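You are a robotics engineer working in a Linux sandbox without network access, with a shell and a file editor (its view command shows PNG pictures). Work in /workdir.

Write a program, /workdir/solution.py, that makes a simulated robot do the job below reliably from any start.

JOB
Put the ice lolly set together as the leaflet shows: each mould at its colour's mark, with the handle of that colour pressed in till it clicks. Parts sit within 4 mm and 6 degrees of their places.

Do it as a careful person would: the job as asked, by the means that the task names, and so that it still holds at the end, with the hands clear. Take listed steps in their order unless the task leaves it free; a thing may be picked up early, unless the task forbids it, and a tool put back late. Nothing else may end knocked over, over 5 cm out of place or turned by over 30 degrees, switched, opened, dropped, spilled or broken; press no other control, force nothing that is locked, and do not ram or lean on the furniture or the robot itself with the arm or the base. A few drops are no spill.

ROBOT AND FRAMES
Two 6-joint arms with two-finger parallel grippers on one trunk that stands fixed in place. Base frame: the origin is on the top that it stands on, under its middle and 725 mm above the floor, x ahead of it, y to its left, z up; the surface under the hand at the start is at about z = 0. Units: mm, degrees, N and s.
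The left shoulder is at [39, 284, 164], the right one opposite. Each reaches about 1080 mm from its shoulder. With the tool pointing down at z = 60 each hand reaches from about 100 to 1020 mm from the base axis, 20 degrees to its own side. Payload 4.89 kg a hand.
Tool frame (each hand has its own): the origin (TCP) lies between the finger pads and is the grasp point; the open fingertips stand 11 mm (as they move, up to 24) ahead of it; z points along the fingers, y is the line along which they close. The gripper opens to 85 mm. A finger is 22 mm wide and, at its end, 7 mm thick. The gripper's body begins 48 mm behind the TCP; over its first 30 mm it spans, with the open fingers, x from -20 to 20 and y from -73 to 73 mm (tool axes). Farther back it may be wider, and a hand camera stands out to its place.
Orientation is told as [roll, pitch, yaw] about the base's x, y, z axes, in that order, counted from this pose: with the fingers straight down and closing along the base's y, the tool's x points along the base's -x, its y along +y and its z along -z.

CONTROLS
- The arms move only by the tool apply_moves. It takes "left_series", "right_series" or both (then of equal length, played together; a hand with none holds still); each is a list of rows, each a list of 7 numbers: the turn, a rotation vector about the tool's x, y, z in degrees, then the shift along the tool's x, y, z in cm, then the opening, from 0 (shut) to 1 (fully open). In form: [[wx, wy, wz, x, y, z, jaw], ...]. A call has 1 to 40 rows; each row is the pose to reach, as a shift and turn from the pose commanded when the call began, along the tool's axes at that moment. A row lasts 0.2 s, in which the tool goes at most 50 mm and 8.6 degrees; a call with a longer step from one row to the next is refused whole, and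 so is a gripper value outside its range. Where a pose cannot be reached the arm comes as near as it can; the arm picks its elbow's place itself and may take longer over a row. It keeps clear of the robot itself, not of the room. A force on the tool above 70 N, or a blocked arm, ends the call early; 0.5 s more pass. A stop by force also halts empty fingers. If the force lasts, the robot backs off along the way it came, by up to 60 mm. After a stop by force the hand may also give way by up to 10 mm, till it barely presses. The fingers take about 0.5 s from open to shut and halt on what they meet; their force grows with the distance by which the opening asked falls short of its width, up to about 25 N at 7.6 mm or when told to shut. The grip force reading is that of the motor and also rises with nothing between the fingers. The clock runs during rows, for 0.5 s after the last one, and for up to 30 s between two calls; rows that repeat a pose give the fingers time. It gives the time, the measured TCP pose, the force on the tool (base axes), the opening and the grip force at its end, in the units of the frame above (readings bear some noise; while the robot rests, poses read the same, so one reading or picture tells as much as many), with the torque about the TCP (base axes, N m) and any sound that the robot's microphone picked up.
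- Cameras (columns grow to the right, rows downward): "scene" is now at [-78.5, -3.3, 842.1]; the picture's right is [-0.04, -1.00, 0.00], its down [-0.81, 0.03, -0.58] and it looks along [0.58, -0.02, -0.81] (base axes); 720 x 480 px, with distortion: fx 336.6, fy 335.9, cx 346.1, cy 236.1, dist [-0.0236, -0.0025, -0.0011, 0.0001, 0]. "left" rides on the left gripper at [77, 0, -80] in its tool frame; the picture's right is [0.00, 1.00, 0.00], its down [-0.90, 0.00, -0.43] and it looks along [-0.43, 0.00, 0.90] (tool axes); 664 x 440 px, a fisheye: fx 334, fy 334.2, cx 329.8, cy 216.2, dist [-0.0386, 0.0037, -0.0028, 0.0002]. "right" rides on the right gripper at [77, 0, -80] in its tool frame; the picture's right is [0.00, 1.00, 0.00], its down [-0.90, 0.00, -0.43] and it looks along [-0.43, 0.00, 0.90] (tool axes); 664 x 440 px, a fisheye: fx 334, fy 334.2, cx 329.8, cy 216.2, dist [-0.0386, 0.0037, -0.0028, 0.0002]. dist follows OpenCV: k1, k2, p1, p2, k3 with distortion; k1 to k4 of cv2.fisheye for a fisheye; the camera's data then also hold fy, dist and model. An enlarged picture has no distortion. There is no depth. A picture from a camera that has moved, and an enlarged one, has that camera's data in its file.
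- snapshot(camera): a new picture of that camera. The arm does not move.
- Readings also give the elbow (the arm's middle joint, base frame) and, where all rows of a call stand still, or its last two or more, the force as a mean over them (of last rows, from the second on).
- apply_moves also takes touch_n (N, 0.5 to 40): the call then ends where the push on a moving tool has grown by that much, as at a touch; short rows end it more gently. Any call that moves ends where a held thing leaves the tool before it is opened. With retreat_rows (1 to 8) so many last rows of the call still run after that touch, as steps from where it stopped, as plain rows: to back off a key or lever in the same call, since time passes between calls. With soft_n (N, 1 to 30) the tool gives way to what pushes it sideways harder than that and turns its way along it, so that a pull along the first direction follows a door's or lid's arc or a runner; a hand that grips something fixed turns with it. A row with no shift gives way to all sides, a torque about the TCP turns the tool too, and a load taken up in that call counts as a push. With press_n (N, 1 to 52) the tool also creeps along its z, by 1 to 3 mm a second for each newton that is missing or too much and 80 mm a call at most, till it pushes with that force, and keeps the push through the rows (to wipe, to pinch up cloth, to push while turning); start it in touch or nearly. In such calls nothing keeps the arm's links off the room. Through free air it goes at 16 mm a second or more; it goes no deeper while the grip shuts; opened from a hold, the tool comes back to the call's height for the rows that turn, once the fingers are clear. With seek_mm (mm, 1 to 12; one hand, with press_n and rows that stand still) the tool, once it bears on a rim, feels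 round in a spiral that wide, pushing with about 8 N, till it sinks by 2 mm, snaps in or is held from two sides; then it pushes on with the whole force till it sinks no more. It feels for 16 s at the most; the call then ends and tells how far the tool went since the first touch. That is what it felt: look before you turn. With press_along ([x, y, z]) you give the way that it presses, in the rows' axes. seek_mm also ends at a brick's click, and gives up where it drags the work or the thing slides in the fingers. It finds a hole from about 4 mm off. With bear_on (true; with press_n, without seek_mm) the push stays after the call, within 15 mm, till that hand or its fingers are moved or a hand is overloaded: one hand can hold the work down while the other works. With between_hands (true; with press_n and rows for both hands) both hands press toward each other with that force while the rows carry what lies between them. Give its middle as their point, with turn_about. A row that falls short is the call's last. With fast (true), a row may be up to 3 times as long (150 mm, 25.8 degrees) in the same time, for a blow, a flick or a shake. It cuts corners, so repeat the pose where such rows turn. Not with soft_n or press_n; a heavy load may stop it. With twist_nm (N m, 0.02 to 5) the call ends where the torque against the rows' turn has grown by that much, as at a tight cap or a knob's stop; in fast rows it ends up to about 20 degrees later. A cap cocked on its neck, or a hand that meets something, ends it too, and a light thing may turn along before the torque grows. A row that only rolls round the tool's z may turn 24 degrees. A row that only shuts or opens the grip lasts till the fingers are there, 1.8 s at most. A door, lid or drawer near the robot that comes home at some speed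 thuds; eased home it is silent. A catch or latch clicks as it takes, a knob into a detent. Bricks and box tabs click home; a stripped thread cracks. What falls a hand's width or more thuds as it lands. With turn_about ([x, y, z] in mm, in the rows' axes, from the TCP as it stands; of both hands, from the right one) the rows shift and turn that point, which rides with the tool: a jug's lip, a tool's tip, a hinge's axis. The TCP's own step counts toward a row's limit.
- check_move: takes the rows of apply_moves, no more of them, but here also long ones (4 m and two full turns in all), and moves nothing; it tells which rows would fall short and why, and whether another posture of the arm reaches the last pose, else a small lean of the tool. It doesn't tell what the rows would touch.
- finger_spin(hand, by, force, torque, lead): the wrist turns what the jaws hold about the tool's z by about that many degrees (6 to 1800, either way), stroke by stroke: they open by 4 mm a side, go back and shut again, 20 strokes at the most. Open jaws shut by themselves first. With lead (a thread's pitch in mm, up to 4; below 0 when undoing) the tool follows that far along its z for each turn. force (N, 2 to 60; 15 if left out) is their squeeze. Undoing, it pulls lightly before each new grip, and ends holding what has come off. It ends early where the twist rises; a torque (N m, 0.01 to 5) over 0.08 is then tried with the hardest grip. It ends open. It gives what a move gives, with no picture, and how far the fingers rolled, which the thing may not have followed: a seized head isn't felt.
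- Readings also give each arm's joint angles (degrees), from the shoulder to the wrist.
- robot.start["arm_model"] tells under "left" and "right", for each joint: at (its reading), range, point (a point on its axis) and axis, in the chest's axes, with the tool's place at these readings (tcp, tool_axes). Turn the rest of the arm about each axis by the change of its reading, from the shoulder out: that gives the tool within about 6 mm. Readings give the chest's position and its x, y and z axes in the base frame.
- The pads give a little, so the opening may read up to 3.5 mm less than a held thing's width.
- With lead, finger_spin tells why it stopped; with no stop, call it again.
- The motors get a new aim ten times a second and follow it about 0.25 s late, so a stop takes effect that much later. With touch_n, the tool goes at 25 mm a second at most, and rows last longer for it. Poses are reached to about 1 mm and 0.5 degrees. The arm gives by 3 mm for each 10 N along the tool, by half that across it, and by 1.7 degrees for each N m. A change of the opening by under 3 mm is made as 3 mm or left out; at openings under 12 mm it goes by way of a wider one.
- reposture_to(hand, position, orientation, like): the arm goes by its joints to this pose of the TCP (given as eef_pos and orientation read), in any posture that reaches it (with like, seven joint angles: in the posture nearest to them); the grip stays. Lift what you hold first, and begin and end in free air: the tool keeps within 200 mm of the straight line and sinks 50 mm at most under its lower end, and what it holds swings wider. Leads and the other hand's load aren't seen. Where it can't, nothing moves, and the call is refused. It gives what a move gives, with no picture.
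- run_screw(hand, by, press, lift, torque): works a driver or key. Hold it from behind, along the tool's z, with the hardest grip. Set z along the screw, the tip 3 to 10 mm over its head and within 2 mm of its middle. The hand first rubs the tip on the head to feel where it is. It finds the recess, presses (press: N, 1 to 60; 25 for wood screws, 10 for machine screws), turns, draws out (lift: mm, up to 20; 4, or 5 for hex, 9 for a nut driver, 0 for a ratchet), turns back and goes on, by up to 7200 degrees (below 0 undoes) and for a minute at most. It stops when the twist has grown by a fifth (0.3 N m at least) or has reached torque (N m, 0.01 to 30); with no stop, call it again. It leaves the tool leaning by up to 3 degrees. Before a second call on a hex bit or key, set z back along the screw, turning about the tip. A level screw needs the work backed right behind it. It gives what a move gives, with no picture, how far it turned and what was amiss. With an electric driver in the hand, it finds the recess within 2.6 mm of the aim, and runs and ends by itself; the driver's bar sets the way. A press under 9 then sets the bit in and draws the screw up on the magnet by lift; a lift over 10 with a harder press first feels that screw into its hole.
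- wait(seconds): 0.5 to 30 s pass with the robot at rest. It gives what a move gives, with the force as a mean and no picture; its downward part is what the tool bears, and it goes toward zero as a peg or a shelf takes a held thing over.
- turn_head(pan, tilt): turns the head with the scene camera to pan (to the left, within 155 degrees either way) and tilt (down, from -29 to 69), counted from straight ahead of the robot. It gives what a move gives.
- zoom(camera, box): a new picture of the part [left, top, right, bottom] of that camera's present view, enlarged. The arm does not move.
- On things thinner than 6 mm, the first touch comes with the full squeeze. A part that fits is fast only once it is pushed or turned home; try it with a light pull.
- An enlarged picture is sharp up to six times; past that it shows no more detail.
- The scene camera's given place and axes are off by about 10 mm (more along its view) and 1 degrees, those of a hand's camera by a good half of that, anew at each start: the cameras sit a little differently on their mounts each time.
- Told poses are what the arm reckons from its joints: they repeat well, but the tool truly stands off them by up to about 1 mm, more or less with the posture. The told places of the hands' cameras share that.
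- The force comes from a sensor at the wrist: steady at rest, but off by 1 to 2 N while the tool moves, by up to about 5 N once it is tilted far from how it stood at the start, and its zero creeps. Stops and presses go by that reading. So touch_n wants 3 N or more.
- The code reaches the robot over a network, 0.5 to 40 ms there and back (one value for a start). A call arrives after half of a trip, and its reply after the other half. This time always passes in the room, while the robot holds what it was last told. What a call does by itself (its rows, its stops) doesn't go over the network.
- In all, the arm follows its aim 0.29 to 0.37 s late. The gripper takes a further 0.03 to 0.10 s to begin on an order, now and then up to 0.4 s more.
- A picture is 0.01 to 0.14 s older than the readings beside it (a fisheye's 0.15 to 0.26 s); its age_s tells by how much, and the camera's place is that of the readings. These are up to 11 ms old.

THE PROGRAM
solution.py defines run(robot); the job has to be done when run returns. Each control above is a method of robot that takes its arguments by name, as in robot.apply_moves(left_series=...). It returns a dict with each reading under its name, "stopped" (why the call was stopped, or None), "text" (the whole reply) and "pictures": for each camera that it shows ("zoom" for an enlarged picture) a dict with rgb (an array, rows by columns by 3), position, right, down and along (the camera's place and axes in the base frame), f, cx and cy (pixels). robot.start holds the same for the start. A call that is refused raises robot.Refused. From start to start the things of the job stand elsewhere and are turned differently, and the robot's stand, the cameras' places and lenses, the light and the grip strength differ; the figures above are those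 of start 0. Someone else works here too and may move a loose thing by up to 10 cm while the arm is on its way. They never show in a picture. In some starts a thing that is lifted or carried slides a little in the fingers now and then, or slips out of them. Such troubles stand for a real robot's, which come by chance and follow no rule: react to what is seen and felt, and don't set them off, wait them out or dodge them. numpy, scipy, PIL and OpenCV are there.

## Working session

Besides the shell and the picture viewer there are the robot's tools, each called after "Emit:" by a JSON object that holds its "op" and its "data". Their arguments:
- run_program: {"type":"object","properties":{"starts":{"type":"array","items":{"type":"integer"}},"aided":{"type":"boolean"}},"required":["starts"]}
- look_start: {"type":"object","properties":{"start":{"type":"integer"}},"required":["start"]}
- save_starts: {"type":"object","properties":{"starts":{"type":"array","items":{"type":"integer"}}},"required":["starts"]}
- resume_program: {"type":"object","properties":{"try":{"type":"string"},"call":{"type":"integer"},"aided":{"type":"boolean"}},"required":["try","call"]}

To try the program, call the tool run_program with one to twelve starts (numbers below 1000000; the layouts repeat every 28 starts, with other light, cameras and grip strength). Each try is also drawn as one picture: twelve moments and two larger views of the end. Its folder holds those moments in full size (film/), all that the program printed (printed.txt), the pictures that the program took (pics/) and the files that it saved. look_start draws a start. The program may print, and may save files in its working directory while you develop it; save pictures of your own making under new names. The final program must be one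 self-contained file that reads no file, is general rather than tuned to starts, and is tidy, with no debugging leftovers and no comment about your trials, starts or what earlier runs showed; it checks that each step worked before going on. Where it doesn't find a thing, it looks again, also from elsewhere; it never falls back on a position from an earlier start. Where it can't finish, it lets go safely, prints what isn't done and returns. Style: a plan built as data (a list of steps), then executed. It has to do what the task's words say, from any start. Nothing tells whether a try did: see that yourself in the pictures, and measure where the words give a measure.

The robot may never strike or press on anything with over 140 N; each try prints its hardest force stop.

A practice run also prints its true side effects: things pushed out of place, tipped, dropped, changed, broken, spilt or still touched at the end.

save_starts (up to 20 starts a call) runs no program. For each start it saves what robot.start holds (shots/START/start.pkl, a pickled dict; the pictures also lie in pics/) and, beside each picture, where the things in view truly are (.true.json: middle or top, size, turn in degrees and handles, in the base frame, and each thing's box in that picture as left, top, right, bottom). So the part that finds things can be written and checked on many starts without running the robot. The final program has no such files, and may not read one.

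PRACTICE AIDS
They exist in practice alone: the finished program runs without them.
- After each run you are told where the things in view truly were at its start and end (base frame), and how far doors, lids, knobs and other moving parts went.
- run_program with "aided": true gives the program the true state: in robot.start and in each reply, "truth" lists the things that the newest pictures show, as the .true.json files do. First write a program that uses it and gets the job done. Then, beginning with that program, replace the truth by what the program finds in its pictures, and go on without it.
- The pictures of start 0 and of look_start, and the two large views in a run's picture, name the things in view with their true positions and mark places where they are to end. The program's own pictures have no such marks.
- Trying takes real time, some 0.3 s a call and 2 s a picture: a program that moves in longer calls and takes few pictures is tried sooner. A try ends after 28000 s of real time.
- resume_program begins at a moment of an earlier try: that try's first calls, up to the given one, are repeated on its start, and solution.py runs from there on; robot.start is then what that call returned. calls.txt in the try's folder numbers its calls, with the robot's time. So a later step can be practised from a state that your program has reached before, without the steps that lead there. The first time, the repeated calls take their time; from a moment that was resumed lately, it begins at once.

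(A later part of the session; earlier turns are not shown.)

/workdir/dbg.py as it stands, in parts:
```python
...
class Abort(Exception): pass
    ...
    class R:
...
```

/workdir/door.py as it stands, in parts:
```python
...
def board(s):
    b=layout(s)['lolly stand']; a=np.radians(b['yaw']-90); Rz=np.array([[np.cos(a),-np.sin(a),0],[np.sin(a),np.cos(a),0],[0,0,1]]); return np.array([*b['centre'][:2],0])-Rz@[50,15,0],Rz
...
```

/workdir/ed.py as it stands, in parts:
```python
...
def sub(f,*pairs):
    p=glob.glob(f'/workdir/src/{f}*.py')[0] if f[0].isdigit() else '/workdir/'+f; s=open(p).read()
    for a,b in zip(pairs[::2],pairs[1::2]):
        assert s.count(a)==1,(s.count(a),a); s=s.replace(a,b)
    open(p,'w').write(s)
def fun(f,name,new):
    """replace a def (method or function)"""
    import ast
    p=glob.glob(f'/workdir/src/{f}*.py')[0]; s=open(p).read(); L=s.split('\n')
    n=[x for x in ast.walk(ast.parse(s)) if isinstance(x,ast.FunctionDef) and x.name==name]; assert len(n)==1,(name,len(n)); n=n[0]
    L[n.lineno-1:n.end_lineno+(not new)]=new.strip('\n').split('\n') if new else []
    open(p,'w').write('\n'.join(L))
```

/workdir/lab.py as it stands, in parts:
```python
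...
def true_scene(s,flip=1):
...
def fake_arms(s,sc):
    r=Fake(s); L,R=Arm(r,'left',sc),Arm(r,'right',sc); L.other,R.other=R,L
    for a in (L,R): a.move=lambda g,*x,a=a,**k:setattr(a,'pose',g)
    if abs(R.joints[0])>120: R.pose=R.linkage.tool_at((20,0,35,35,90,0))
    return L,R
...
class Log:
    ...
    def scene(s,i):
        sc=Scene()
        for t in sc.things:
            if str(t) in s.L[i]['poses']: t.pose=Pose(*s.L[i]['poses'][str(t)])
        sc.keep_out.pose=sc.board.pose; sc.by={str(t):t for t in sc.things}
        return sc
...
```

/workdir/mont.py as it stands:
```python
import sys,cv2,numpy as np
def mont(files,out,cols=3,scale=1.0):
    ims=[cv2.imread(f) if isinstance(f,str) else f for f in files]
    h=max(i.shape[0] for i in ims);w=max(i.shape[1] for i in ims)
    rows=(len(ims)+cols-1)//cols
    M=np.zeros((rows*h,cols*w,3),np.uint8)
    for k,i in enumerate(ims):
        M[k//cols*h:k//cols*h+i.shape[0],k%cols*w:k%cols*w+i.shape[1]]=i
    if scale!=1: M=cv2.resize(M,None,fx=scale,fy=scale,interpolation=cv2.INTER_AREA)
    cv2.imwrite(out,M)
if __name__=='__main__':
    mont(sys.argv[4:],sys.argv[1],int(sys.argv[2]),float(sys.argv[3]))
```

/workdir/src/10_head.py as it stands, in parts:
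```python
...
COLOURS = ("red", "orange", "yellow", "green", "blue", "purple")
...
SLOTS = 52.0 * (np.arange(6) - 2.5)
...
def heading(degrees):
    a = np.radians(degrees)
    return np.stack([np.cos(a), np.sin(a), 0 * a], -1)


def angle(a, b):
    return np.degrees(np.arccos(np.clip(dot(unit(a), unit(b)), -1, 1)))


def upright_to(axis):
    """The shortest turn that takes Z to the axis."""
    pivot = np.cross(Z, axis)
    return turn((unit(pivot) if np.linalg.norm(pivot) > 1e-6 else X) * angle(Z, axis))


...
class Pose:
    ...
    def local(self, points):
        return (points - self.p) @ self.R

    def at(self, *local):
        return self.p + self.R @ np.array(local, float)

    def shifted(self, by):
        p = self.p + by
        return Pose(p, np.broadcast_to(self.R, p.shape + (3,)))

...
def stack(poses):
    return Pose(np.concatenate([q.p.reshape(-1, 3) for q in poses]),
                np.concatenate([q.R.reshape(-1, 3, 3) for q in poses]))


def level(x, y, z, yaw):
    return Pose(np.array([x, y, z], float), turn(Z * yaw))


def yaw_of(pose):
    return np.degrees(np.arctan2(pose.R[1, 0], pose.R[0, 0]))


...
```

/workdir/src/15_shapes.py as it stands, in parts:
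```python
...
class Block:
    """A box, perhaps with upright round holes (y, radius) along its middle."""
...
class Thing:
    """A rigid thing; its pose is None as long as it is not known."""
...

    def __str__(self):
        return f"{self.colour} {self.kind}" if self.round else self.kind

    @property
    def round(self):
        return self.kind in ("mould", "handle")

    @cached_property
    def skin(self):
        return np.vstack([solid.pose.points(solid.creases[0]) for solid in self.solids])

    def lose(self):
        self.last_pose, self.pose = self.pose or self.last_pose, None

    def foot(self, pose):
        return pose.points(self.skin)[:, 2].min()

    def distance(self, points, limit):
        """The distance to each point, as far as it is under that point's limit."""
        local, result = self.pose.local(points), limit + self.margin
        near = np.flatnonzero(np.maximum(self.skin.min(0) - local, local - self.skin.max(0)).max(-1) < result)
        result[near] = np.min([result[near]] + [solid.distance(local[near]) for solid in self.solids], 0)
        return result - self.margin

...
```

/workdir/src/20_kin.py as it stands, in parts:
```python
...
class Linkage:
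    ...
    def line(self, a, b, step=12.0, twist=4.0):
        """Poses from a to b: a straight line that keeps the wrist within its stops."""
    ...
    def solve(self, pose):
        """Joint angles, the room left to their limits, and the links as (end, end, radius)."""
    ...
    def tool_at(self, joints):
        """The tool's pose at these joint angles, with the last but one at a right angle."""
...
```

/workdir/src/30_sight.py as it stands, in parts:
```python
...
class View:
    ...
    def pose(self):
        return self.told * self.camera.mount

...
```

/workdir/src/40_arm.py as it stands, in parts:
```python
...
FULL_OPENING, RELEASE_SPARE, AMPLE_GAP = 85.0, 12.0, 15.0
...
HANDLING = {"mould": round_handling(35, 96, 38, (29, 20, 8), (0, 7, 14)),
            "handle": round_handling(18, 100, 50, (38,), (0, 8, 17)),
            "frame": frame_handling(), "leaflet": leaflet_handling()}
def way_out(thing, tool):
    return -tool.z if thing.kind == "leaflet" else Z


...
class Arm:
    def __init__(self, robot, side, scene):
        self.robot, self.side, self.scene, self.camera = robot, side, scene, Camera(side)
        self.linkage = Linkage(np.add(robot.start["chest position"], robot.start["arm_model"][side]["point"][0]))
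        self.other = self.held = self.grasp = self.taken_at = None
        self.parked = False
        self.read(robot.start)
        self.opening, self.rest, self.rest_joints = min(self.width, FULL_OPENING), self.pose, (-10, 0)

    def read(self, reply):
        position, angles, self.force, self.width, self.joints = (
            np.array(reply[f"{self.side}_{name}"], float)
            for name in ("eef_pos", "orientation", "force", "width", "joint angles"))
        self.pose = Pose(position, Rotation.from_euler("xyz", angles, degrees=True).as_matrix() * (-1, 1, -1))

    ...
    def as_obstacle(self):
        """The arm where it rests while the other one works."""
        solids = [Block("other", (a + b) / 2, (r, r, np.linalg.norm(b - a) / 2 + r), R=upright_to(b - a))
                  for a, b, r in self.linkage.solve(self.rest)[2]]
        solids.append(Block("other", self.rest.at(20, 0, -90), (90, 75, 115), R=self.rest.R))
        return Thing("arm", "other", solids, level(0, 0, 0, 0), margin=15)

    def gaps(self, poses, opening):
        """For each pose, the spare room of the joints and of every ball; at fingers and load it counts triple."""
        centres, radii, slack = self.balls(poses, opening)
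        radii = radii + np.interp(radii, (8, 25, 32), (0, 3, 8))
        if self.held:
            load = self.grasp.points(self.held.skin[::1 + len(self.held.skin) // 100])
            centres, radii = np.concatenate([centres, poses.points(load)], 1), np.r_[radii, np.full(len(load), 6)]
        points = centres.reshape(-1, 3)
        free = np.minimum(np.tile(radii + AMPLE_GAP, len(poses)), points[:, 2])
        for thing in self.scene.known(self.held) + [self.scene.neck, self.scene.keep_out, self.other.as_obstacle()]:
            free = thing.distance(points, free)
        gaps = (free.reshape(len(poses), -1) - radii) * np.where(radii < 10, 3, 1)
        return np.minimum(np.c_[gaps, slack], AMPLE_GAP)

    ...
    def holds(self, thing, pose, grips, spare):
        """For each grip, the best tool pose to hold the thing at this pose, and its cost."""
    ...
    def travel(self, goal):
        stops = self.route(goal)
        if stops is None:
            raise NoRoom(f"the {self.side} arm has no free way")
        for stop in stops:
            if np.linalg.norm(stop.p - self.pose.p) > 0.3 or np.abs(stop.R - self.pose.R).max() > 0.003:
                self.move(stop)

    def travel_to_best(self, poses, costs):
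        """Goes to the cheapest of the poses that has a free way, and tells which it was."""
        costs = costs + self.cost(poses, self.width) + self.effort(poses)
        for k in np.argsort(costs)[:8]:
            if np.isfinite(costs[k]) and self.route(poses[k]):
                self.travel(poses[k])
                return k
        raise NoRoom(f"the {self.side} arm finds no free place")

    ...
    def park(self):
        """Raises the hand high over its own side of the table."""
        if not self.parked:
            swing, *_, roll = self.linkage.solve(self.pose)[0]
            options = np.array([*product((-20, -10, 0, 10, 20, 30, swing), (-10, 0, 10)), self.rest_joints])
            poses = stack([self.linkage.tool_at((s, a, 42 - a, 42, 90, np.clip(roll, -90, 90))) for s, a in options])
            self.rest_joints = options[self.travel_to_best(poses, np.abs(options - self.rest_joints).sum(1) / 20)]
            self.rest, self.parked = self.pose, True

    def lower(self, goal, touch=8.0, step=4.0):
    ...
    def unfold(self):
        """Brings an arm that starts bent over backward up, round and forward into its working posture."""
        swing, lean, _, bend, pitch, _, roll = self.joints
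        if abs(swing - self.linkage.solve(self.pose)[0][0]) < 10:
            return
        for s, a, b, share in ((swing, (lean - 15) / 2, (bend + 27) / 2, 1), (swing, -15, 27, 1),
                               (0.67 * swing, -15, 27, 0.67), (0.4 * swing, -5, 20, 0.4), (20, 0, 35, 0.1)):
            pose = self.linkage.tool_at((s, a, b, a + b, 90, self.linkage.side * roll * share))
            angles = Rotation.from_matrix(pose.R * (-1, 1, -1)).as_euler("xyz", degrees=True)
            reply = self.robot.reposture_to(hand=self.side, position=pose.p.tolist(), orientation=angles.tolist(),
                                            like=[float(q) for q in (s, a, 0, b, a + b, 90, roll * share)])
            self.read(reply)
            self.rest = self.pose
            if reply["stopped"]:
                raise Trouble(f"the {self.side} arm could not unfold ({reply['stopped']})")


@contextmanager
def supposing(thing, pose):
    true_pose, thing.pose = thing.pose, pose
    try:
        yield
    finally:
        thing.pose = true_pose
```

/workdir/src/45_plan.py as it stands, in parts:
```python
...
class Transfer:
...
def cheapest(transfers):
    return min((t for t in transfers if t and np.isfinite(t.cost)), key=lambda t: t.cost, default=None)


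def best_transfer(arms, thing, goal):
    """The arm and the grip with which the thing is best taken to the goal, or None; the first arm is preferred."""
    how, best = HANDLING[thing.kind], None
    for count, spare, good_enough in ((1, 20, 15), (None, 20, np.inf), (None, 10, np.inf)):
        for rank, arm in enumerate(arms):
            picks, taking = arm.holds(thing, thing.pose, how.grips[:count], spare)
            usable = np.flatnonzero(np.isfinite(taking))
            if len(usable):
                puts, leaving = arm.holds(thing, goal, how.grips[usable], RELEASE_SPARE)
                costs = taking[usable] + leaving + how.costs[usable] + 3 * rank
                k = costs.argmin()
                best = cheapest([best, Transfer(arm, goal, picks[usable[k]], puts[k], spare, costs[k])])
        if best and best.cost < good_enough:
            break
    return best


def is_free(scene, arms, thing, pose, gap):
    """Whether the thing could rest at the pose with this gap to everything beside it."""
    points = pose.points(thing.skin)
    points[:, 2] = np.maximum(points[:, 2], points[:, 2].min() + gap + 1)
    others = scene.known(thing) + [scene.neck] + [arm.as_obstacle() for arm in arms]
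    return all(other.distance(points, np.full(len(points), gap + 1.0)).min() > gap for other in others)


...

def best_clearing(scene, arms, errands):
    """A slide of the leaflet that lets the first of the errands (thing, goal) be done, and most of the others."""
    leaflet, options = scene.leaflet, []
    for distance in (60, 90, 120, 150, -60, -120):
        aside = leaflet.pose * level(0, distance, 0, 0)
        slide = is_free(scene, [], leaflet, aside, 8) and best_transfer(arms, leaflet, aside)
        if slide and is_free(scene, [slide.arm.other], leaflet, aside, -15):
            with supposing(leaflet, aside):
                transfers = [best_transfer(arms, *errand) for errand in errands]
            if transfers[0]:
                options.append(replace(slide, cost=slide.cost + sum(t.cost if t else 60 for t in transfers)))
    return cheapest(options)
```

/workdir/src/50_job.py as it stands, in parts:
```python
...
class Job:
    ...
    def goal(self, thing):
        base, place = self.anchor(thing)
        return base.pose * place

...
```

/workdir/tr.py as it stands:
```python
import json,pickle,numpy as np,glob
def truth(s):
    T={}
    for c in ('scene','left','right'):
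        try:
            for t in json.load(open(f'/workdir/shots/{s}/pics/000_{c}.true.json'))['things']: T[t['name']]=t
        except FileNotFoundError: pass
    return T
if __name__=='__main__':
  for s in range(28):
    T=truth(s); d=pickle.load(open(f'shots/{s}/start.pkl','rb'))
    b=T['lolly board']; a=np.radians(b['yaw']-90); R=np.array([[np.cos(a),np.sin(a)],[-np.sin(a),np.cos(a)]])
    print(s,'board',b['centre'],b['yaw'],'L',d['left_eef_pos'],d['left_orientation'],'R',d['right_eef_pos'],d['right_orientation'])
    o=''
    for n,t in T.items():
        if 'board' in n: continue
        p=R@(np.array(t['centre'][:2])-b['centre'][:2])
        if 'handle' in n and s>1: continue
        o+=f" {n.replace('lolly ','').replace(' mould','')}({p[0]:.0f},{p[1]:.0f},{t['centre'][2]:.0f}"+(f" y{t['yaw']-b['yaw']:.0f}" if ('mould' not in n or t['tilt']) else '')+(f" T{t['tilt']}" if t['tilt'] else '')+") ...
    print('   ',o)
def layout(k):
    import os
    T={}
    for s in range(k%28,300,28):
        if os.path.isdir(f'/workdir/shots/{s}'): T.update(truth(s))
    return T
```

```bash
cd /workdir && cat dbg.py ed.py t12.py lab.py build.sh sm.sh lg.sh t4.py
```

```text
# ---- debug harness
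import pickle,sys,time,traceback
np.set_printoptions(precision=1,suppress=True,linewidth=250)
_LOG=[];_T={};_t0=time.time();_F=open('log.txt','w');_bad=[0]
class Abort(Exception): pass
def _p(*a): print(f'{time.time()-_t0:4.0f}',*a,file=_F,flush=True)
def _tn(t): return f'{t.colour} lolly {t.kind}' if t.round else 'lolly '+t.kind
def _err(t):
    q=_T.get(_tn(t))
    if t.pose is None or not q: return f'{t}: {t.pose and t.pose.p} true {q and (q["centre"],q["tilt"])}'
    return f'{t}: err {(t.pose.p-q["centre"])[:3 if t.round or t.kind=="frame" else 2]} tilt {angle(t.pose.z,Z):.1f}/{q["tilt"]}'+('' if t.round else f' yaw {(yaw_of(t.pose)-q["yaw"])%180-90:.2f}')
def _wrap(c,n):
    f=getattr(c,n)
    def deco(g): setattr(c,n,lambda *a,**k:g(f,*a,**k))
    return deco
@_wrap(Job,'look')
def _(f,s,cam,box=CLOSE_VIEW):
    class R:
        def zoom(_,**k):
            r=rb.zoom(**k); R.r=r; return r
    rb=s.robot; s.robot=R()
    try: v=f(s,cam,box)
    finally: s.robot=rb
    for q in R.r.get('truth') or []:
        o=_T.get(q['name']); _T[q['name']]=q; t=[t for t in s.scene.things if _tn(t)==q['name']]
        if o and t and t[0].pose and np.hypot(*(np.array(o['centre'])-q['centre'])[:2])>4 and np.hypot(*(t[0].pose.p-q['centre'])[:2])>4: _p('!! MOVED',q['name'],o['centre'],q['centre'],q['tilt'])
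    v.n=len(_LOG); tag=sys._getframe(2).f_code.co_name
    _LOG.append(dict(pic={k:x for k,x in R.r['pictures']['zoom'].items() if k!='rgb'},cam=cam.name,mount=(cam.mount.p,cam.mount.R),balls=v.robot_balls,mounts={c.name:(c.mount.p,c.mount.R) for c in [s.head]+[a.camera for a in s.arms]},poses={str(t):(t.pose.p,t.pose.R) for t in s.scene.known()},truth=dict(_T),tag=tag,slots=s.slots,tool={a.side:(a.pose.p,a.pose.R,float(a.width)) for a in s.arms},held=str(s.arms[0].held),cur=getattr(s,'cur',None)))
    pickle.dump(_LOG,open('log.pkl','wb')); _p('pic',v.n,cam.name,tag)
    return v
@_wrap(Arm,'move')
def _(f,s,goal,*a,**k):
    try:
        r=f(s,goal,*a,**k); return r
    except Trouble as e: r={'text':'TROUBLE '+str(e)}; raise
    except Exception as e: r={'text':'EXC '+str(e)}; raise
    finally: _p(' ',s.side[0],sys._getframe(2).f_code.co_name,goal.p,'d',s.pose.p-goal.p,f'tilt {angle(s.pose.z,-Z):.0f} q',s.joints[[0,1,3,4,5,6]].round().astype(int),'F',s.force,'w',s.width,{x:k[x] for x in k if x.endswith(('_n','mm'))} or '',[l[:110] for l in r['text'].split('\n') if not l.startswith(('left','right','time_s','chest','head','hardest','stops so'))] or '')
@_wrap(Scene,'settle')
def _(f,s,V,t,*a,**k):
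    r=f(s,V,t,*a,**k); _p('#',sys._getframe(2).f_code.co_name,[v.n for v in V],r,f'{s.support(V,t):.2f}' if t.pose else '',_err(t)); return r
@_wrap(Scene,'adjust')
def _(f,s,V,sp,re_,cam=None):
    f(s,V,sp,re_,cam)
    if cam: _p('# cal',cam.name,cam.mount.p,Rotation.from_matrix(cam.mount.R).as_rotvec(degrees=True).round(2).tolist(),*[_err(t)+f' {s.support(V,t):.2f}' for t in list(sp)[:4]])
@_wrap(Job,'check_grasp')
def _(f,s,arm):
    t=arm.held; P=t.pose; r=f(s,arm); q=_T.get(_tn(t))
    _p('GRASP' if q and np.linalg.norm(q['centre']-P.p)>2.5 or np.linalg.norm(t.pose.p-P.p)>(.01 if t.round else 2) else 'grasp',t,'true slide',*(((q['centre']-P.p)@arm.pose.R,q['tilt']) if q else ()),'seen',(t.pose.p-P.p)@arm.pose.R,f'{angle(t.pose.z,P.z):.1f}'); return r
@_wrap(Thing,'lose')
def _(f,s): _p('!! lose',sys._getframe(2).f_code.co_name,_err(s)); f(s)
@_wrap(Scene,'find_mouth')
def _(f,s,V,t):
    r=f(s,V,t); _p('# mouth',f'{r:.2f}',_err(t)); return r
@_wrap(Job,'choose')
def _(f,s,t):
    s.cur=str(t); x=f(s,t); _p('== choose',t,x.arm.side,f'{angle(x.pick.z,-Z):.0f}>{angle(x.put.z,-Z):.0f} cost {x.cost:.0f}',x.goal.p); return x
@_wrap(Job,'recover')
def _(f,s):
    _p('!! TROUBLE',sys.exc_info()[1]); _bad[0]+=1
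    if _bad[0]>MAXBAD: raise Abort
    try: f(s)
    except Trouble as e: _p('!! in recover',e); raise
_run=run;MAXBAD=3
def run(robot):
    try: _run(robot)
    except Abort: print('ABORT')
    except Exception: _p(traceback.format_exc()); print(traceback.format_exc()[-600:])
    _p('end')
import glob
def sub(f,*pairs):
    p=glob.glob(f'/workdir/src/{f}*.py')[0] if f[0].isdigit() else '/workdir/'+f; s=open(p).read()
    for a,b in zip(pairs[::2],pairs[1::2]):
        assert s.count(a)==1,(s.count(a),a); s=s.replace(a,b)
    open(p,'w').write(s)
def fun(f,name,new):
    """replace a def (method or function)"""
    import ast
    p=glob.glob(f'/workdir/src/{f}*.py')[0]; s=open(p).read(); L=s.split('\n')
    n=[x for x in ast.walk(ast.parse(s)) if isinstance(x,ast.FunctionDef) and x.name==name]; assert len(n)==1,(name,len(n)); n=n[0]
    L[n.lineno-1:n.end_lineno+(not new)]=new.strip('\n').split('\n') if new else []
    open(p,'w').write('\n'.join(L))
exec(open('/workdir/lab.py').read())
def f(x): return f'{x.arm.side[0].upper()}{angle(x.pick.z,-Z):.0f}>{angle(x.put.z,-Z):.0f}/{x.cost:.0f}' if x else 'XXX'
g=Log('018_start15'); k=len(g.L)-1; sc=g.scene(k); L,R=fake_arms(1,sc)
for a in (L,R): a.pose=Pose(*g.L[k]['tool'][a.side][:2])
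R.rest=R.pose; L.park(); print('R',R.rest.p,R.linkage.solve(R.rest)[0],sc.leaflet.pose.p)
t=sc.by['red mould']; goal=sc.stand.pose*level(0,-130,58,0); print(t.pose.p,t.pose.z)
x=best_transfer([R],t,goal); print(f(x)); go=x.pick.shifted(Z*77); print(R.linkage.solve(go)[0],go.z, R.gaps(stack([go]),R.width).min())
ln=R.linkage.line(R.pose,go); G=R.gaps(ln,R.width); print(G.min(1).round()[::2],G.argmin(1)[::2]); print(R.linkage.solve(ln)[0][::8])
import glob,pickle,time,json,os,sys
for f in sorted(glob.glob('/workdir/src/*.py')): exec(compile(open(f).read(),f,'exec'))
from mont import mont
from tr import truth,layout
np.set_printoptions(precision=1,suppress=True,linewidth=200)
STARTS=sorted(int(os.path.basename(p)) for p in glob.glob('/workdir/shots/*'))
def undist(p):
    K=np.array([[p['f'],0,p['cx']],[0,p['fy'],p['cy']],[0,0,1]]); q=dict(p)
    if p['model']=='fisheye':
        K2=np.array([[225,0,332],[0,225,300],[0,0,1.]]); m=cv2.fisheye.initUndistortRectifyMap(K,p['dist'],np.eye(3),K2,(664,600),cv2.CV_32FC1); q.update(rgb=cv2.remap(p['rgb'],*m,cv2.INTER_LINEAR),f=225,cx=332,cy=300)
    else: q['rgb']=cv2.undistort(p['rgb'],K,p['dist'])
    return q
def draw(sc,v,things=None,z=1,reach=2):
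    im=cv2.resize((v.rgb[...,::-1]*255).astype(np.uint8),None,fx=z,fy=z,interpolation=cv2.INTER_CUBIC)
    for t in things or sc.known():
        if t.pose is None: continue
        P,o,m,s=sc.edges(v,t,reach)
        for p,ok in zip((v.project(P)+.5)*z-.5,np.abs(m)<np.maximum(1.2/s,.9)): cv2.circle(im,tuple(np.round(p*8).astype(int)),8,(0,0,0) if ok else (255,0,255),-1,cv2.LINE_AA,3)
    return im
def tname(t): return f'{t.colour} lolly {t.kind}' if t.round else 'lolly '+t.kind
NOB=np.zeros((0,4))
class Fake:
    def __init__(s,k): s.start=pickle.load(open(f'/workdir/shots/{k}/start.pkl','rb'))
def true_scene(s,flip=1):
    T=layout(s); sc=Scene()
    for t,z in((sc.board,0),(sc.stand,0),(sc.frame,30),(sc.leaflet,0)):
        q=T.get(tname(t))
        if q: t.pose=level(*q['centre'][:2],z,q['yaw']-90)
    if sc.board.pose is None: sc.board.pose=sc.stand.pose*level(-50,-15,0,0)
    for t in sc.parts:
        q=T[tname(t)]; t.pose=Pose(np.array(q['centre']),upright_to(flip*heading(q['yaw']+90.) if q['tilt']>45 else Z))
    sc.keep_out.pose=sc.board.pose
    return sc
def fake_arms(s,sc):
    r=Fake(s); L,R=Arm(r,'left',sc),Arm(r,'right',sc); L.other,R.other=R,L
    for a in (L,R): a.move=lambda g,*x,a=a,**k:setattr(a,'pose',g)
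    if abs(R.joints[0])>120: R.pose=R.linkage.tool_at((20,0,35,35,90,0))
    return L,R
def rundir(n): return sorted(glob.glob(f'/workdir/runs/*{n}'))[-1]
class Log:
    def __init__(s,n):
        s.d=rundir(n); s.L=pickle.load(open(s.d+'/log.pkl','rb')); s.F=sorted(glob.glob(s.d+'/pics/*zoom.png'))
    def view(s,i,at=None):
        e=s.L[i]; cam=Camera(e['cam']); m=[x for x in s.L[:None if at is None else at+1] if x['cam']==e['cam']][-1]; cam.mount=Pose(*m['mount'])
        v=View(dict(e['pic'],rgb=cv2.imread(s.F[i])[...,::-1]),cam,e['balls']); v.n=i; return v
    def scene(s,i):
        sc=Scene()
        for t in sc.things:
            if str(t) in s.L[i]['poses']: t.pose=Pose(*s.L[i]['poses'][str(t)])
        sc.keep_out.pose=sc.board.pose; sc.by={str(t):t for t in sc.things}
        return sc
    def err(s,i,t):
        q=s.L[i]['truth'].get(tname(t))
        return f'{t}: err {t.pose and t.pose.p-q["centre"]} tilt {t.pose and round(angle(t.pose.z,Z))}/{q["tilt"]}'
def tscene(g,i):
    sc=g.scene(i)
    for t in sc.parts:
        q=g.L[i]['truth'].get(tname(t))
        if q and q['tilt']<4 and str(t)!=g.L[i]['held']: t.pose=Pose(np.array(q['centre']),np.eye(3))
    return sc
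_lv=Log.view
def _view(s,i,at=None):
    v=_lv(s,i,at); b=s.scene(max(i,1)).board
    if hasattr(v,'balance') and b.pose: v.balance(b.pose)
    return v
Log.view=_view
def crop(sc,v,t,size=200,half=50,txt=''):
    c=v.project(t.pose.p); r=half*v.f/v.pose.local(t.pose.p)[2]; z=size/2/r
    im=cv2.warpAffine((v.rgb[...,::-1]*255).astype(np.uint8),np.array([[z,0,size/2-z*c[0]],[0,z,size/2-z*c[1]]]),(size,size))
    P,o,m,s=sc.edges(v,t,2)
    for p,ok in zip((v.project(P)-c)*z+size/2,np.abs(m)<np.maximum(1.2/s,.9)): cv2.circle(im,tuple(np.round(p*8).astype(int)),7,(0,0,0) if ok else (255,0,255),-1,cv2.LINE_AA,3)
    cv2.putText(im,txt,(2,14),0,.5,(0,0,255),1); return im
#!/bin/bash
cd /workdir; cat src/*.py > solution.py; [ "$1" = d ] && cat dbg.py >> solution.py; python -m py_compile solution.py && wc -l solution.py
#!/bin/bash
for d in runs/$1_start*; do echo "== $d"; grep -E "GRASP|!!| False |Error|line [0-9]+, in| end|seek_mm|choose.*(cost [0-9][0-9]|leaflet)" $d/log.txt | sed -e 's/array//g; s/  */ /g; s/\[ /[/g; s/ mould/M/; s/ handle/H/; s/true slide//; s/press .*seek_mm.*first touch: \(\[[^]]*\]\).*/seek \1/; s/ lolly//' | cut -c1-130; done
#!/bin/bash
# lg.sh run t0 t1
awk -v a=$2 -v b=$3 '$1>=a && $1<=b' $(ls -d runs/*$1 | tail -1)/log.txt | grep -v "set_opening.*w [0-9.]* *$" | sed -e 's/array//g; s/  */ /g; s/\[ /[/g; s/ q \[[^]]*\]//; s/stopped in row \([0-9]*\) ([a-z]* hand)/stop/; s/the force on the tool changed by as much as was asked/touch/' | grep -v "^ *[0-9]* pic" | cut -c1-${4:-230}
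exec(open('lab.py').read())
def f(x): return f'{x.arm.side[0].upper()}{angle(x.pick.z,-Z):.0f}>{angle(x.put.z,-Z):.0f}/{x.cost:.0f}' if x else 'XXX'
for s in map(int,sys.argv[1:]):
  for flip in (1,-1):
    sc=true_scene(s,flip); L,R=fake_arms(s,sc); t0=time.time()
    if flip<0 and all(t.pose.z[2]>.5 for t in sc.parts): continue
    c,r,_=R.balls(stack([R.pose]),85); o=f'{s}/{flip} gap {(sc.leaflet.distance(c[0],r+99)-r).min():.0f}'
    for a in (R,L): a.park()
    for t,g in [(sc.frame,level(0,0,56,0))]+[(sc.moulds[c],level(0,y,58,0)) for c,y in zip(COLOURS,SLOTS)]+[(sc.handles[c],level(0,y,86,0)) for c,y in zip(COLOURS,SLOTS)]:
        g=sc.stand.pose*g; x=best_transfer([L,R],t,g)
        if not x or x.cost>14 or x.arm is R or angle(x.pick.z,-Z)>1: o+=f" {t.colour[0]}{t.kind[0]}{'_' if t.pose.z[2]<.5 else ''}:"+f(x)
        if not x:
            y=best_relay(sc,[L,R],t,g); z=best_clearing(sc,[L,R],[(t,g)]); o+=f'(relay {f(y)} clear {f(z)}'
            if z:
                with supposing(sc.leaflet,z.goal): w=best_transfer([L,R],t,g)
                o+=f' by {sc.leaflet.pose.local(z.goal.p)[1]:.0f} then {f(w)}'
            o+=')'
        t.pose=g
    print(o,f'{time.time()-t0:.0f}s',flush=True)
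```

```bash
cd /workdir && python t12.py; ./lg.sh 018_start15 0 2000 160 | grep -E "choose|!!|leaflet" | tail -30
```

```text
R [ 391.1 -223.   639. ] [10.3 -0.2 42.1 42.1 89.9 24.7] [171.  -11.7   0.8]
[ 507.7 -463.2   17.4] [ 0.1 -1.  -0. ]
R60>30/16
[-46.1  24.1 105.4  76.2  56.8 -22.2] [-0.1  0.9 -0.5] 14.999999999999996
[15. 15. 13.  9.  5.  1. -1. -2. -2.  0.  1. -0.  0.  2.  3.  4.  5.  7.  9. 10. 12. 14. 15. 15. 15. 15.] [16 16 50 50 50 50 51 51 51 51 35 35 35 71 71 71 71 71 71 71 71 71 16 16 16 16]
[[  8.8  -2.   46.2  44.4  89.   23.8]
 [ -4.1 -11.8  70.   56.8  80.7  16.6]
 [-16.7 -15.9  86.2  63.5  72.5   9.3]
 [-27.3 -14.6  98.   67.3  65.8   2.1]
 [-35.3  -7.9 105.6  70.4  61.2  -5.1]
 [-41.    3.6 108.9  73.6  58.4 -12.3]
 [-45.   18.2 107.2  75.9  57.  -19.5]]
 2 # find_leaflet [0] True 0.97 leaflet: err [-0.3 -9.9] tilt 0.0/0 yaw -0.91
 74 == choose frame left 0>0 cost 0 [550.3 -35.5 56. ]
 161 # find_leaflet [17] True 0.91 leaflet: err [-11. 116.3] tilt 0.3/0 yaw -1.50
 161 == choose red mould right 15>75 cost 41 [550. -164.3 58. ]
 185 !! TROUBLE the right arm has no free way
 224 == choose red mould right 15>75 cost 40 [550.5 -163.5 58. ]
 227 !! TROUBLE the right arm has no free way
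 243 == choose orange mould left 0>0 cost 4 [550.6 -111.5 58. ]
 280 == choose yellow mould left 0>0 cost 1 [550.8 -60.3 58. ]
 310 == choose green mould left 0>0 cost 1 [550.4 -8.4 58. ]
 340 == choose blue mould left 0>0 cost 1 [551.4 43.4 58. ]
 354 !! lose __init__ blue mould: err [144.1 250. 103. ] tilt 0.2/0
 354 !! TROUBLE the blue mould slipped out of the fingers
 360 == choose blue mould left 0>0 cost 2 [551.4 43.4 58. ]
 408 == choose purple mould left 0>0 cost 2 [551.9 96.7 58. ]
 452 == choose red mould right 60>30 cost 19 [548.3 -164.1 58. ]
 459 !! TROUBLE the right arm has no free way
```

```bash
cd /workdir && ls runs/018_start15 runs/018_start15/film | head -40
```

```text
runs/018_start15:
calls.txt
film
film.png
log.pkl
log.txt
pics
printed.txt
solution.py

runs/018_start15/film:
00_0s.png
01_40s.png
02_58s.png
03_82s.png
04_104s.png
05_129s.png
06_153s.png
07_208s.png
08_248s.png
09_309s.png
10_365s.png
11_428s.png
```

View /workdir/runs/018_start15/film.png

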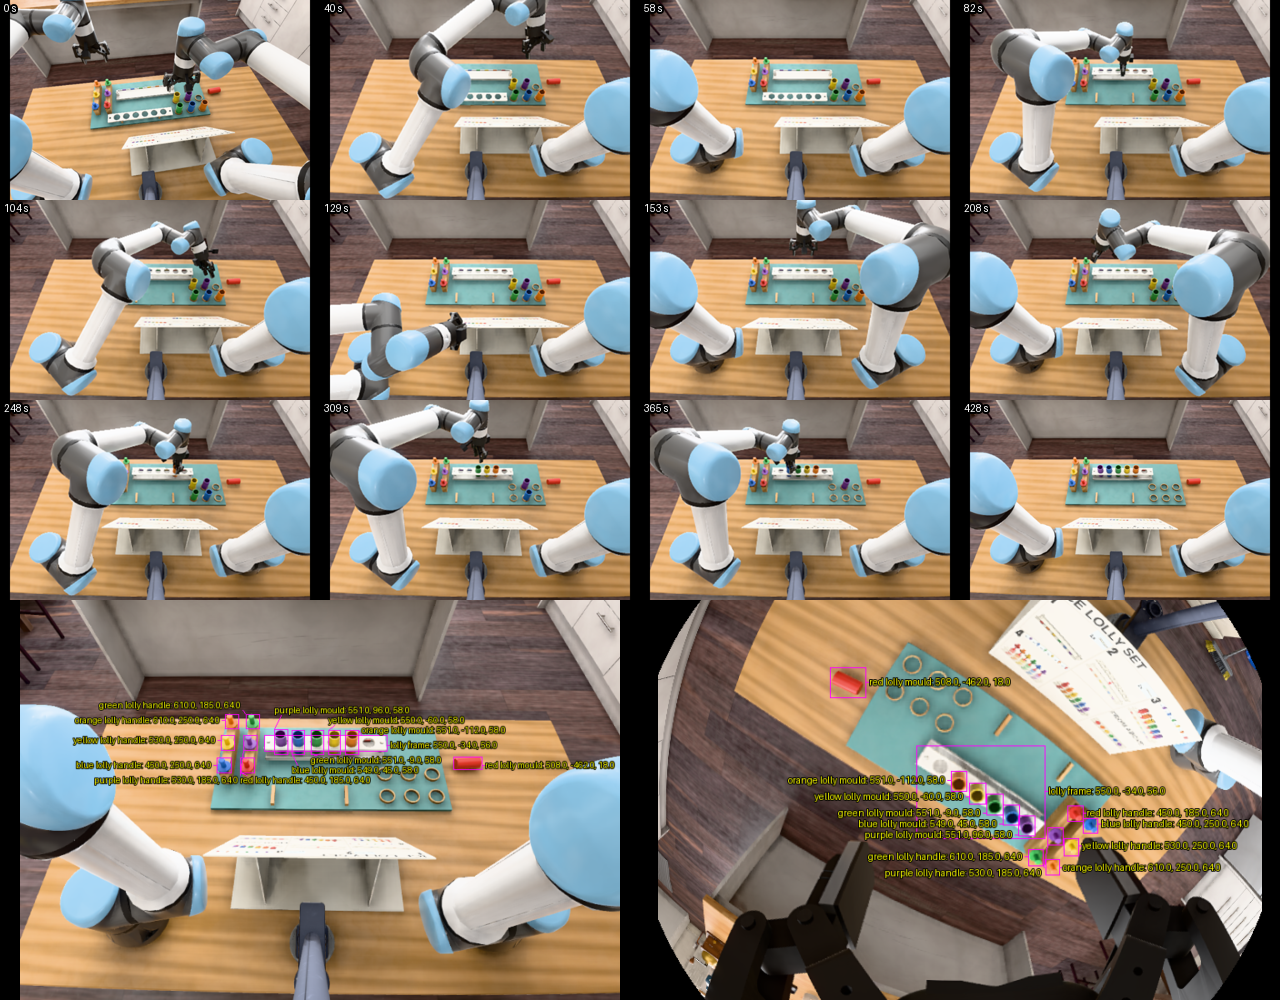

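```bash
cd /workdir && cat > e1.py <<'EOF'
from ed import *
fun('40','route','''
    def route(self, start, goal):
        """Stops on a free way to the goal: straight, over the top, or by a place farther off."""
        ends = self.gaps(stack([start, goal]), self.width)
        heights = np.add.outer((0, 30, 70, 130, 200), sorted((start.p[2], goal.p[2]))[::-1]).ravel()
        ways = [[]] + [[end.shifted(Z * (height - end.p[2])) for end in (start, goal)] for height in heights]
        middle = self.linkage.line(start, goal)
        middle = middle[len(middle) // 2]
        for far, rise, yaw in product((80, 180), (30, 130), range(0, 360, 45)):
            aside = middle.shifted(far * heading(yaw) + Z * rise)
            ways += [[aside], [start.shifted(Z * rise), aside, goal.shifted(Z * rise)]]
        narrow = []
        for way in ways:
            stops = [start, *way, goal]
            gaps = self.gaps(stack(list(map(self.linkage.line, stops, stops[1:]))), self.width).min(0)
            if (gaps >= np.minimum(ends.min(0), 10) - 2).all():
                return stops[1:]
            if (gaps >= np.minimum(ends.min(0), 0) - 2).all():
                narrow.append((gaps.min().round(), stops[1:]))
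        return max(narrow, key=lambda way: way[0])[1] if narrow else None

    def can_pass(self, *stops):
        return all(map(self.route, (self.pose, *stops), stops))
''')
sub('40','stops = self.route(goal)','stops = self.route(self.pose, goal)','and self.route(poses[k]):','and self.can_pass(poses[k]):',
'''def supposing(thing, pose):
    true_pose, thing.pose = thing.pose, pose
    try:
        yield
    finally:
        thing.pose = true_pose''','''def supposing(thing, pose, margin=0.0):
    before, thing.pose, thing.margin = (thing.pose, thing.margin), pose, margin
    try:
        yield
    finally:
        thing.pose, thing.margin = before''')
fun('45','best_transfer','''
def best_transfer(arms, thing, goal):
    """The arm and the grip with which the thing is best taken to the goal, or None; the first arm is preferred."""
    how, best = HANDLING[thing.kind], None
    for count, spare, good_enough in ((1, 20, 15), (None, 20, np.inf), (None, 10, np.inf)):
        for rank, arm in enumerate(arms):
            picks, taking = arm.holds(thing, thing.pose, how.grips[:count], spare)
            usable = np.flatnonzero(np.isfinite(taking))
            if not len(usable):
                continue
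            puts, leaving = arm.holds(thing, goal, how.grips[usable], RELEASE_SPARE)
            costs = taking[usable] + leaving + how.costs[usable] + 3 * rank
            for k in np.argsort(costs)[:7:3]:
                ends = picks[usable[k]], puts[k]
                lifted = [end.shifted(way_out(thing, end) * how.lift) for end in ends]
                if costs[k] < (best.cost if best else np.inf) and arm.can_pass(*lifted):
                    best = Transfer(arm, goal, *ends, spare, costs[k])
        if best and best.cost < good_enough:
            break
    return best
''')
fun('45','best_clearing','''
def best_clearing(scene, arms, errands):
    """A slide of the leaflet that lets the first of the errands (thing, goal) be done, and most of the others."""
    leaflet, options = scene.leaflet, []
    for margin in (10, 0):
        for distance in (60, 90, 120, 150, 180, -60, -120):
            aside = leaflet.pose * level(0, distance, 0, 0)
            slide = is_free(scene, [], leaflet, aside, 8) and best_transfer(arms, leaflet, aside)
            if slide and is_free(scene, [slide.arm.other], leaflet, aside, -15):
                with supposing(leaflet, aside, margin):
                    transfers = [best_transfer(arms, *errand) for errand in errands]
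                if transfers[0]:
                    options.append(replace(slide, cost=slide.cost + sum(t.cost if t else 60 for t in transfers)))
        if options:
            break
    return cheapest(options)
''')
EOF
python e1.py && (timeout 280 python t4.py 15 14 9 8 > o1.txt & timeout 280 python t4.py 23 26 22 17 1 > o2.txt; wait; cat o1.txt o2.txt); grep -h "cal scene" runs/01[678]*/log.txt | sed -e 's/.*leaflet/leaflet/' | awk 'NR%2==0'
```

```text
15/1 gap 56 rm_:XXX(relay XXX clear L36>36/27 by 120 then R60>30/17) 52s
15/-1 gap 56 rm_:XXX(relay XXX clear L48>48/34 by -60 then L30>60/22) 33s
14/1 gap 16 rm_:XXX(relay XXX clear L31>31/45 by 120 then R0>90/37) 18s
14/-1 gap 16 rm_:XXX(relay XXX clear L31>31/25 by 120 then R60>30/18) 39s
9/1 gap 20 rm_:XXX(relay XXX clear L31>31/32 by 60 then R30>60/26) om:L15>15/7 pm:L15>15/7 26s
9/-1 gap 20 rm_:XXX(relay XXX clear L31>31/23 by 60 then R60>30/17) om:L15>15/7 pm:L15>15/7 26s
8/1 gap 64 rm_:XXX(relay XXX clear L36>36/48 by 120 then R0>90/39) 25s
8/-1 gap 64 rm_:XXX(relay XXX clear L36>36/26 by 120 then R60>30/17) 43s
23/1 gap 28 rm_:XXX(relay XXX clear L31>31/36 by 60 then R30>60/30) om:XXX(relay XXX clear L31>31/11 by 60 then R0>0/5) pm:L15>15/9 rh:R0>0/9 221s
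leaflet: err [-1.5 -1.2] tilt 0.0/0 yaw 0.26 0.81
leaflet: err [-3.6 -0. ] tilt 0.0/0 yaw 0.23 0.75
leaflet: err [-2.5  0.2] tilt 0.0/0 yaw -0.09 0.80
leaflet: err [-2.1  0.5] tilt 0.0/0 yaw -0.25 0.81
leaflet: err [-2.9 -1.8] tilt 0.0/0 yaw 0.02 0.75
leaflet: err [-4.  -2.4] tilt 0.0/0 yaw -0.26 0.69
leaflet: err [-3.1  0.1] tilt 0.0/0 yaw 0.15 0.88
leaflet: err [ 0.3 -0.5] tilt 0.0/0 yaw 0.71 0.79
leaflet: err [-3.4 -1.3] tilt 0.0/0 yaw -0.09 0.74
leaflet: err [-0.9  0.5] tilt 0.0/0 yaw 0.18 0.76
leaflet: err [-3.3 -1.4] tilt 0.0/0 yaw -0.38 0.72
leaflet: err [-3.2 -1.5] tilt 0.0/0 yaw 0.20 0.89
```

```bash
cd /workdir && timeout 500 python -m cProfile -s cumtime t4.py 15 2>&1 | head -45 | cut -c1-150
```

```text
15/1 gap 56 rm_:XXX(relay XXX clear L36>36/27 by 120 then R60>30/17) 40s
15/-1 gap 56 rm_:XXX(relay XXX clear L48>48/34 by -60 then L30>60/22) 22s
         23254698 function calls (23231618 primitive calls) in 62.372 seconds

   Ordered by: cumulative time

   ncalls  tottime  percall  cumtime  percall filename:lineno(function)
    524/1    0.009    0.000   62.391   62.391 {built-in method builtins.exec}
        1    0.001    0.001   62.391   62.391 t4.py:1(<module>)
       72    0.012    0.000   59.740    0.830 45_plan.py:22(best_transfer)
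     1855    0.698    0.000   56.169    0.030 40_arm.py:89(gaps)
        2    0.002    0.001   45.562   22.781 45_plan.py:74(best_clearing)
    35967    9.293    0.000   37.646    0.001 15_shapes.py:115(distance)
      387    0.032    0.000   36.412    0.094 40_arm.py:115(holds)
      391    0.119    0.000   35.988    0.092 40_arm.py:103(cost)
 1993/957    0.014    0.000   24.892    0.026 {built-in method builtins.all}
      104    0.113    0.001   24.815    0.239 40_arm.py:127(route)
       55    0.000    0.000   24.682    0.449 40_arm.py:147(can_pass)
   647863   17.804    0.000   17.804    0.000 {method 'reduce' of 'numpy.ufunc' objects}
   234784    0.142    0.000   15.890    0.000 {method 'max' of 'numpy.ndarray' objects}
   234784    0.089    0.000   15.749    0.000 _methods.py:41(_amax)
     1871    0.167    0.000   15.485    0.008 40_arm.py:82(as_obstacle)
    16993    0.439    0.000   12.074    0.001 15_shapes.py:8(__init__)
   219701    0.300    0.000   11.593    0.000 15_shapes.py:11(<genexpr>)
   219329    3.912    0.000    7.244    0.000 15_shapes.py:13(sample)
   162850    1.009    0.000    6.642    0.000 15_shapes.py:26(distance)
   198819    5.931    0.000    5.931    0.000 10_head.py:95(local)
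   208427    0.636    0.000    4.052    0.000 _stride_tricks_impl.py:481(broadcast_arrays)
     2712    0.324    0.000    3.545    0.001 20_kin.py:47(line)
    60665    1.032    0.000    3.295    0.000 numeric.py:1556(cross)
    19876    0.415    0.000    3.175    0.000 20_kin.py:30(wrist_axes)
   418383    2.085    0.000    3.033    0.000 _stride_tricks_impl.py:340(_broadcast_to)
     4123    0.518    0.000    2.541    0.001 20_kin.py:61(solve)
   202428    1.719    0.000    2.482    0.000 numeric.py:1219(roll)
   280728    1.155    0.000    2.442    0.000 _linalg.py:2623(norm)
     1857    0.292    0.000    2.426    0.001 40_arm.py:72(balls)
   196851    0.600    0.000    2.205    0.000 numeric.py:1482(moveaxis)
    14992    0.100    0.000    2.126    0.000 10_head.py:63(upright_to)
    10329    0.072    0.000    1.893    0.000 20_kin.py:38(roll)
   596130    1.198    0.000    1.887    0.000 numeric.py:1420(normalize_axis_tuple)
418436/417568    0.281    0.000    1.668    0.000 {built-in method builtins.any}
     5424    0.045    0.000    1.614    0.000 20_kin.py:51(blend)
   117738    0.728    0.000    1.530    0.000 15_shapes.py:63(excess)
     5424    0.048    0.000    1.442    0.000 20_kin.py:42(rolled)
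       71    0.004    0.000    1.410    0.020 __init__.py:1(<module>)
```

```bash
cd /workdir && cat > e1.py <<'EOF'
from ed import *
sub('15','''        near = np.flatnonzero(np.maximum(self.skin.min(0) - local, local - self.skin.max(0)).max(-1) < result)
        result[near] = np.min([result[near]] + [solid.distance(local[near]) for solid in self.solids], 0)
''','''        near = np.arange(len(points))
        for axis, (low, high) in enumerate(self.bounds):
            near = near[np.maximum(low - local[near, axis], local[near, axis] - high) < result[near]]
        for solid in self.solids if len(near) else ():
            result[near] = np.minimum(result[near], solid.distance(local[near]))
''','''    def lose(self):''','''    @cached_property
    def bounds(self):
        return np.c_[self.skin.min(0), self.skin.max(0)]

    def lose(self):''')
fun('40','as_obstacle','''
    def note_bulk(self):
        """Notes the room that the arm takes up where it rests while the other one works."""
        solids = [Block("other", (a + b) / 2, (r, r, np.linalg.norm(b - a) / 2 + r), R=upright_to(b - a))
                  for a, b, r in self.linkage.solve(self.pose)[2]]
        solids.append(Block("other", self.pose.at(20, 0, -90), (90, 75, 115), R=self.pose.R))
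        self.bulk = Thing("arm", "other", solids, level(0, 0, 0, 0), margin=15)
''')
sub('40','self.other.as_obstacle()]','self.other.bulk]',
'''        self.opening, self.rest, self.rest_joints = min(self.width, FULL_OPENING), self.pose, (-10, 0)
''','''        self.note_bulk()
        self.opening, self.rest_joints = min(self.width, FULL_OPENING), (-10, 0)
''','''            self.rest, self.parked = self.pose, True
''','''            self.note_bulk()
            self.parked = True
''','''            self.rest = self.pose
''','''            self.note_bulk()
''')
sub('45','arm.as_obstacle()','arm.bulk')
sub('lab.py',"R.pose=R.linkage.tool_at((20,0,35,35,90,0))","R.pose=R.linkage.tool_at((20,0,35,35,90,0)); R.note_bulk()")
EOF
python e1.py; grep -n "\.rest\b" src/*.py; (timeout 280 python t4.py 15 23 > o1.txt & timeout 280 python t4.py 26 22 17 1 > o2.txt; wait; cat o1.txt o2.txt)
```

```text
15/1 gap 56 rm_:XXX(relay XXX clear L36>36/27 by 120 then R60>30/17) 24s
15/-1 gap 56 rm_:XXX(relay XXX clear L48>48/34 by -60 then L30>60/22) 18s
23/1 gap 28 rm_:XXX(relay XXX clear L31>31/36 by 60 then R30>60/30) om:XXX(relay XXX clear L31>31/11 by 60 then R0>0/5) pm:L15>15/9 rh:R0>0/9 82s
23/-1 gap 28 rm_:XXX(relay XXX clear L31>31/24 by 60 then R60>30/18) om:XXX(relay XXX clear L31>31/11 by 60 then R0>0/5) pm:L15>15/9 rh:R0>0/9 82s
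26/1 gap 27 rm:XXX(relay XXX clear XXX) om_:L30>60/27 pm:L15>15/7 30s
26/-1 gap 27 rm:XXX(relay XXX clear XXX) om_:XXX(relay XXX clear XXX) pm:L15>15/7 56s
22/1 gap 11 rm:R0>0/10 om_:R60>30/19 3s
22/-1 gap 11 rm:R0>0/10 om_:L30>60/29 3s
17/1 gap 8 rm:L15>15/6 om_:XXX(relay L30>60/27 clear XXX) 19s
17/-1 gap 8 rm:L15>15/6 om_:XXX(relay L30>30/57 clear XXX) 24s
1/1 gap 15 rm_:XXX(relay L30>30/63 clear XXX) om:L15>15/6 16s
1/-1 gap 15 rm_:L30>60/28 om:L15>15/6 4s
```

```bash
cd /workdir && cat > t13.py <<'EOF'
exec(open('lab.py').read())
def f(x): return f'{x.arm.side[0].upper()}{angle(x.pick.z,-Z):.0f}>{angle(x.put.z,-Z):.0f}/{x.cost:.0f}' if x else 'XXX'
s=int(sys.argv[1]); sc=true_scene(s,int(sys.argv[2])); L,R=fake_arms(s,sc)
for a in (R,L): a.park()
print(sc.leaflet.pose.p,yaw_of(sc.leaflet.pose),sc.board.pose.p,[ (str(t),t.pose.p) for t in sc.moulds.values()])
sc.frame.pose=sc.stand.pose*level(0,0,56,0)
cp=Arm.can_pass
for chk in (1,0):
  Arm.can_pass=cp if chk else lambda *a:True
  for d in (0,40,60,90,120,150,180,-60):
    aside=sc.leaflet.pose*level(0,d,0,0); fr=is_free(sc,[],sc.leaflet,aside,8); sl=best_transfer([L,R],sc.leaflet,aside)
    o=f'{chk} {d} free {fr} slide {f(sl)} other {sl and is_free(sc,[sl.arm.other],sc.leaflet,aside,-15)}'
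    with supposing(sc.leaflet,aside):
        for c,y in zip(COLOURS[:2],SLOTS): o+=' '+f(best_transfer([L,R],sc.moulds[c],sc.stand.pose*level(0,y,58,0)))
    print(o,flush=True)
EOF
python t13.py 26 1
```

```text
[ 198. -118.    0.] -9.0 [ 500. -150.    0.] [('red mould', array([ 480., -513.,   36.])), ('orange mould', array([ 353., -530.,   18.])), ('yellow mould', array([ 465., -310.,   48.])), ('green mould', array([ 390., -310.,   48.])), ('blue mould', array([ 390., -380.,   48.])), ('purple mould', array([ 465., -380.,   48.]))]
1 0 free True slide L31>31/7 other True XXX L30>60/27
1 40 free True slide L31>31/7 other True XXX L30>60/27
1 60 free True slide L31>31/7 other True XXX L30>60/27
1 90 free True slide L31>31/7 other True XXX L30>60/27
1 120 free False slide L31>31/7 other True R0>0/4 L30>60/27
1 150 free False slide L36>36/9 other True R0>0/4 L30>60/27
1 180 free False slide XXX other None R0>0/4 L30>60/27
1 -60 free True slide L41>41/8 other False XXX L30>60/27
0 0 free True slide L31>31/7 other True XXX L30>60/27
0 40 free True slide L31>31/7 other True R60>60/36 L30>60/27
0 60 free True slide L31>31/7 other True R45>45/23 L30>60/27
0 90 free True slide L31>31/7 other True R30>30/14 L30>60/27
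0 120 free False slide L31>31/7 other True R0>0/4 L30>60/27
0 150 free False slide L36>36/9 other True R0>0/4 L30>60/27
0 180 free False slide XXX other None R0>0/4 L30>60/27
0 -60 free True slide L41>41/8 other False XXX L30>60/27
```

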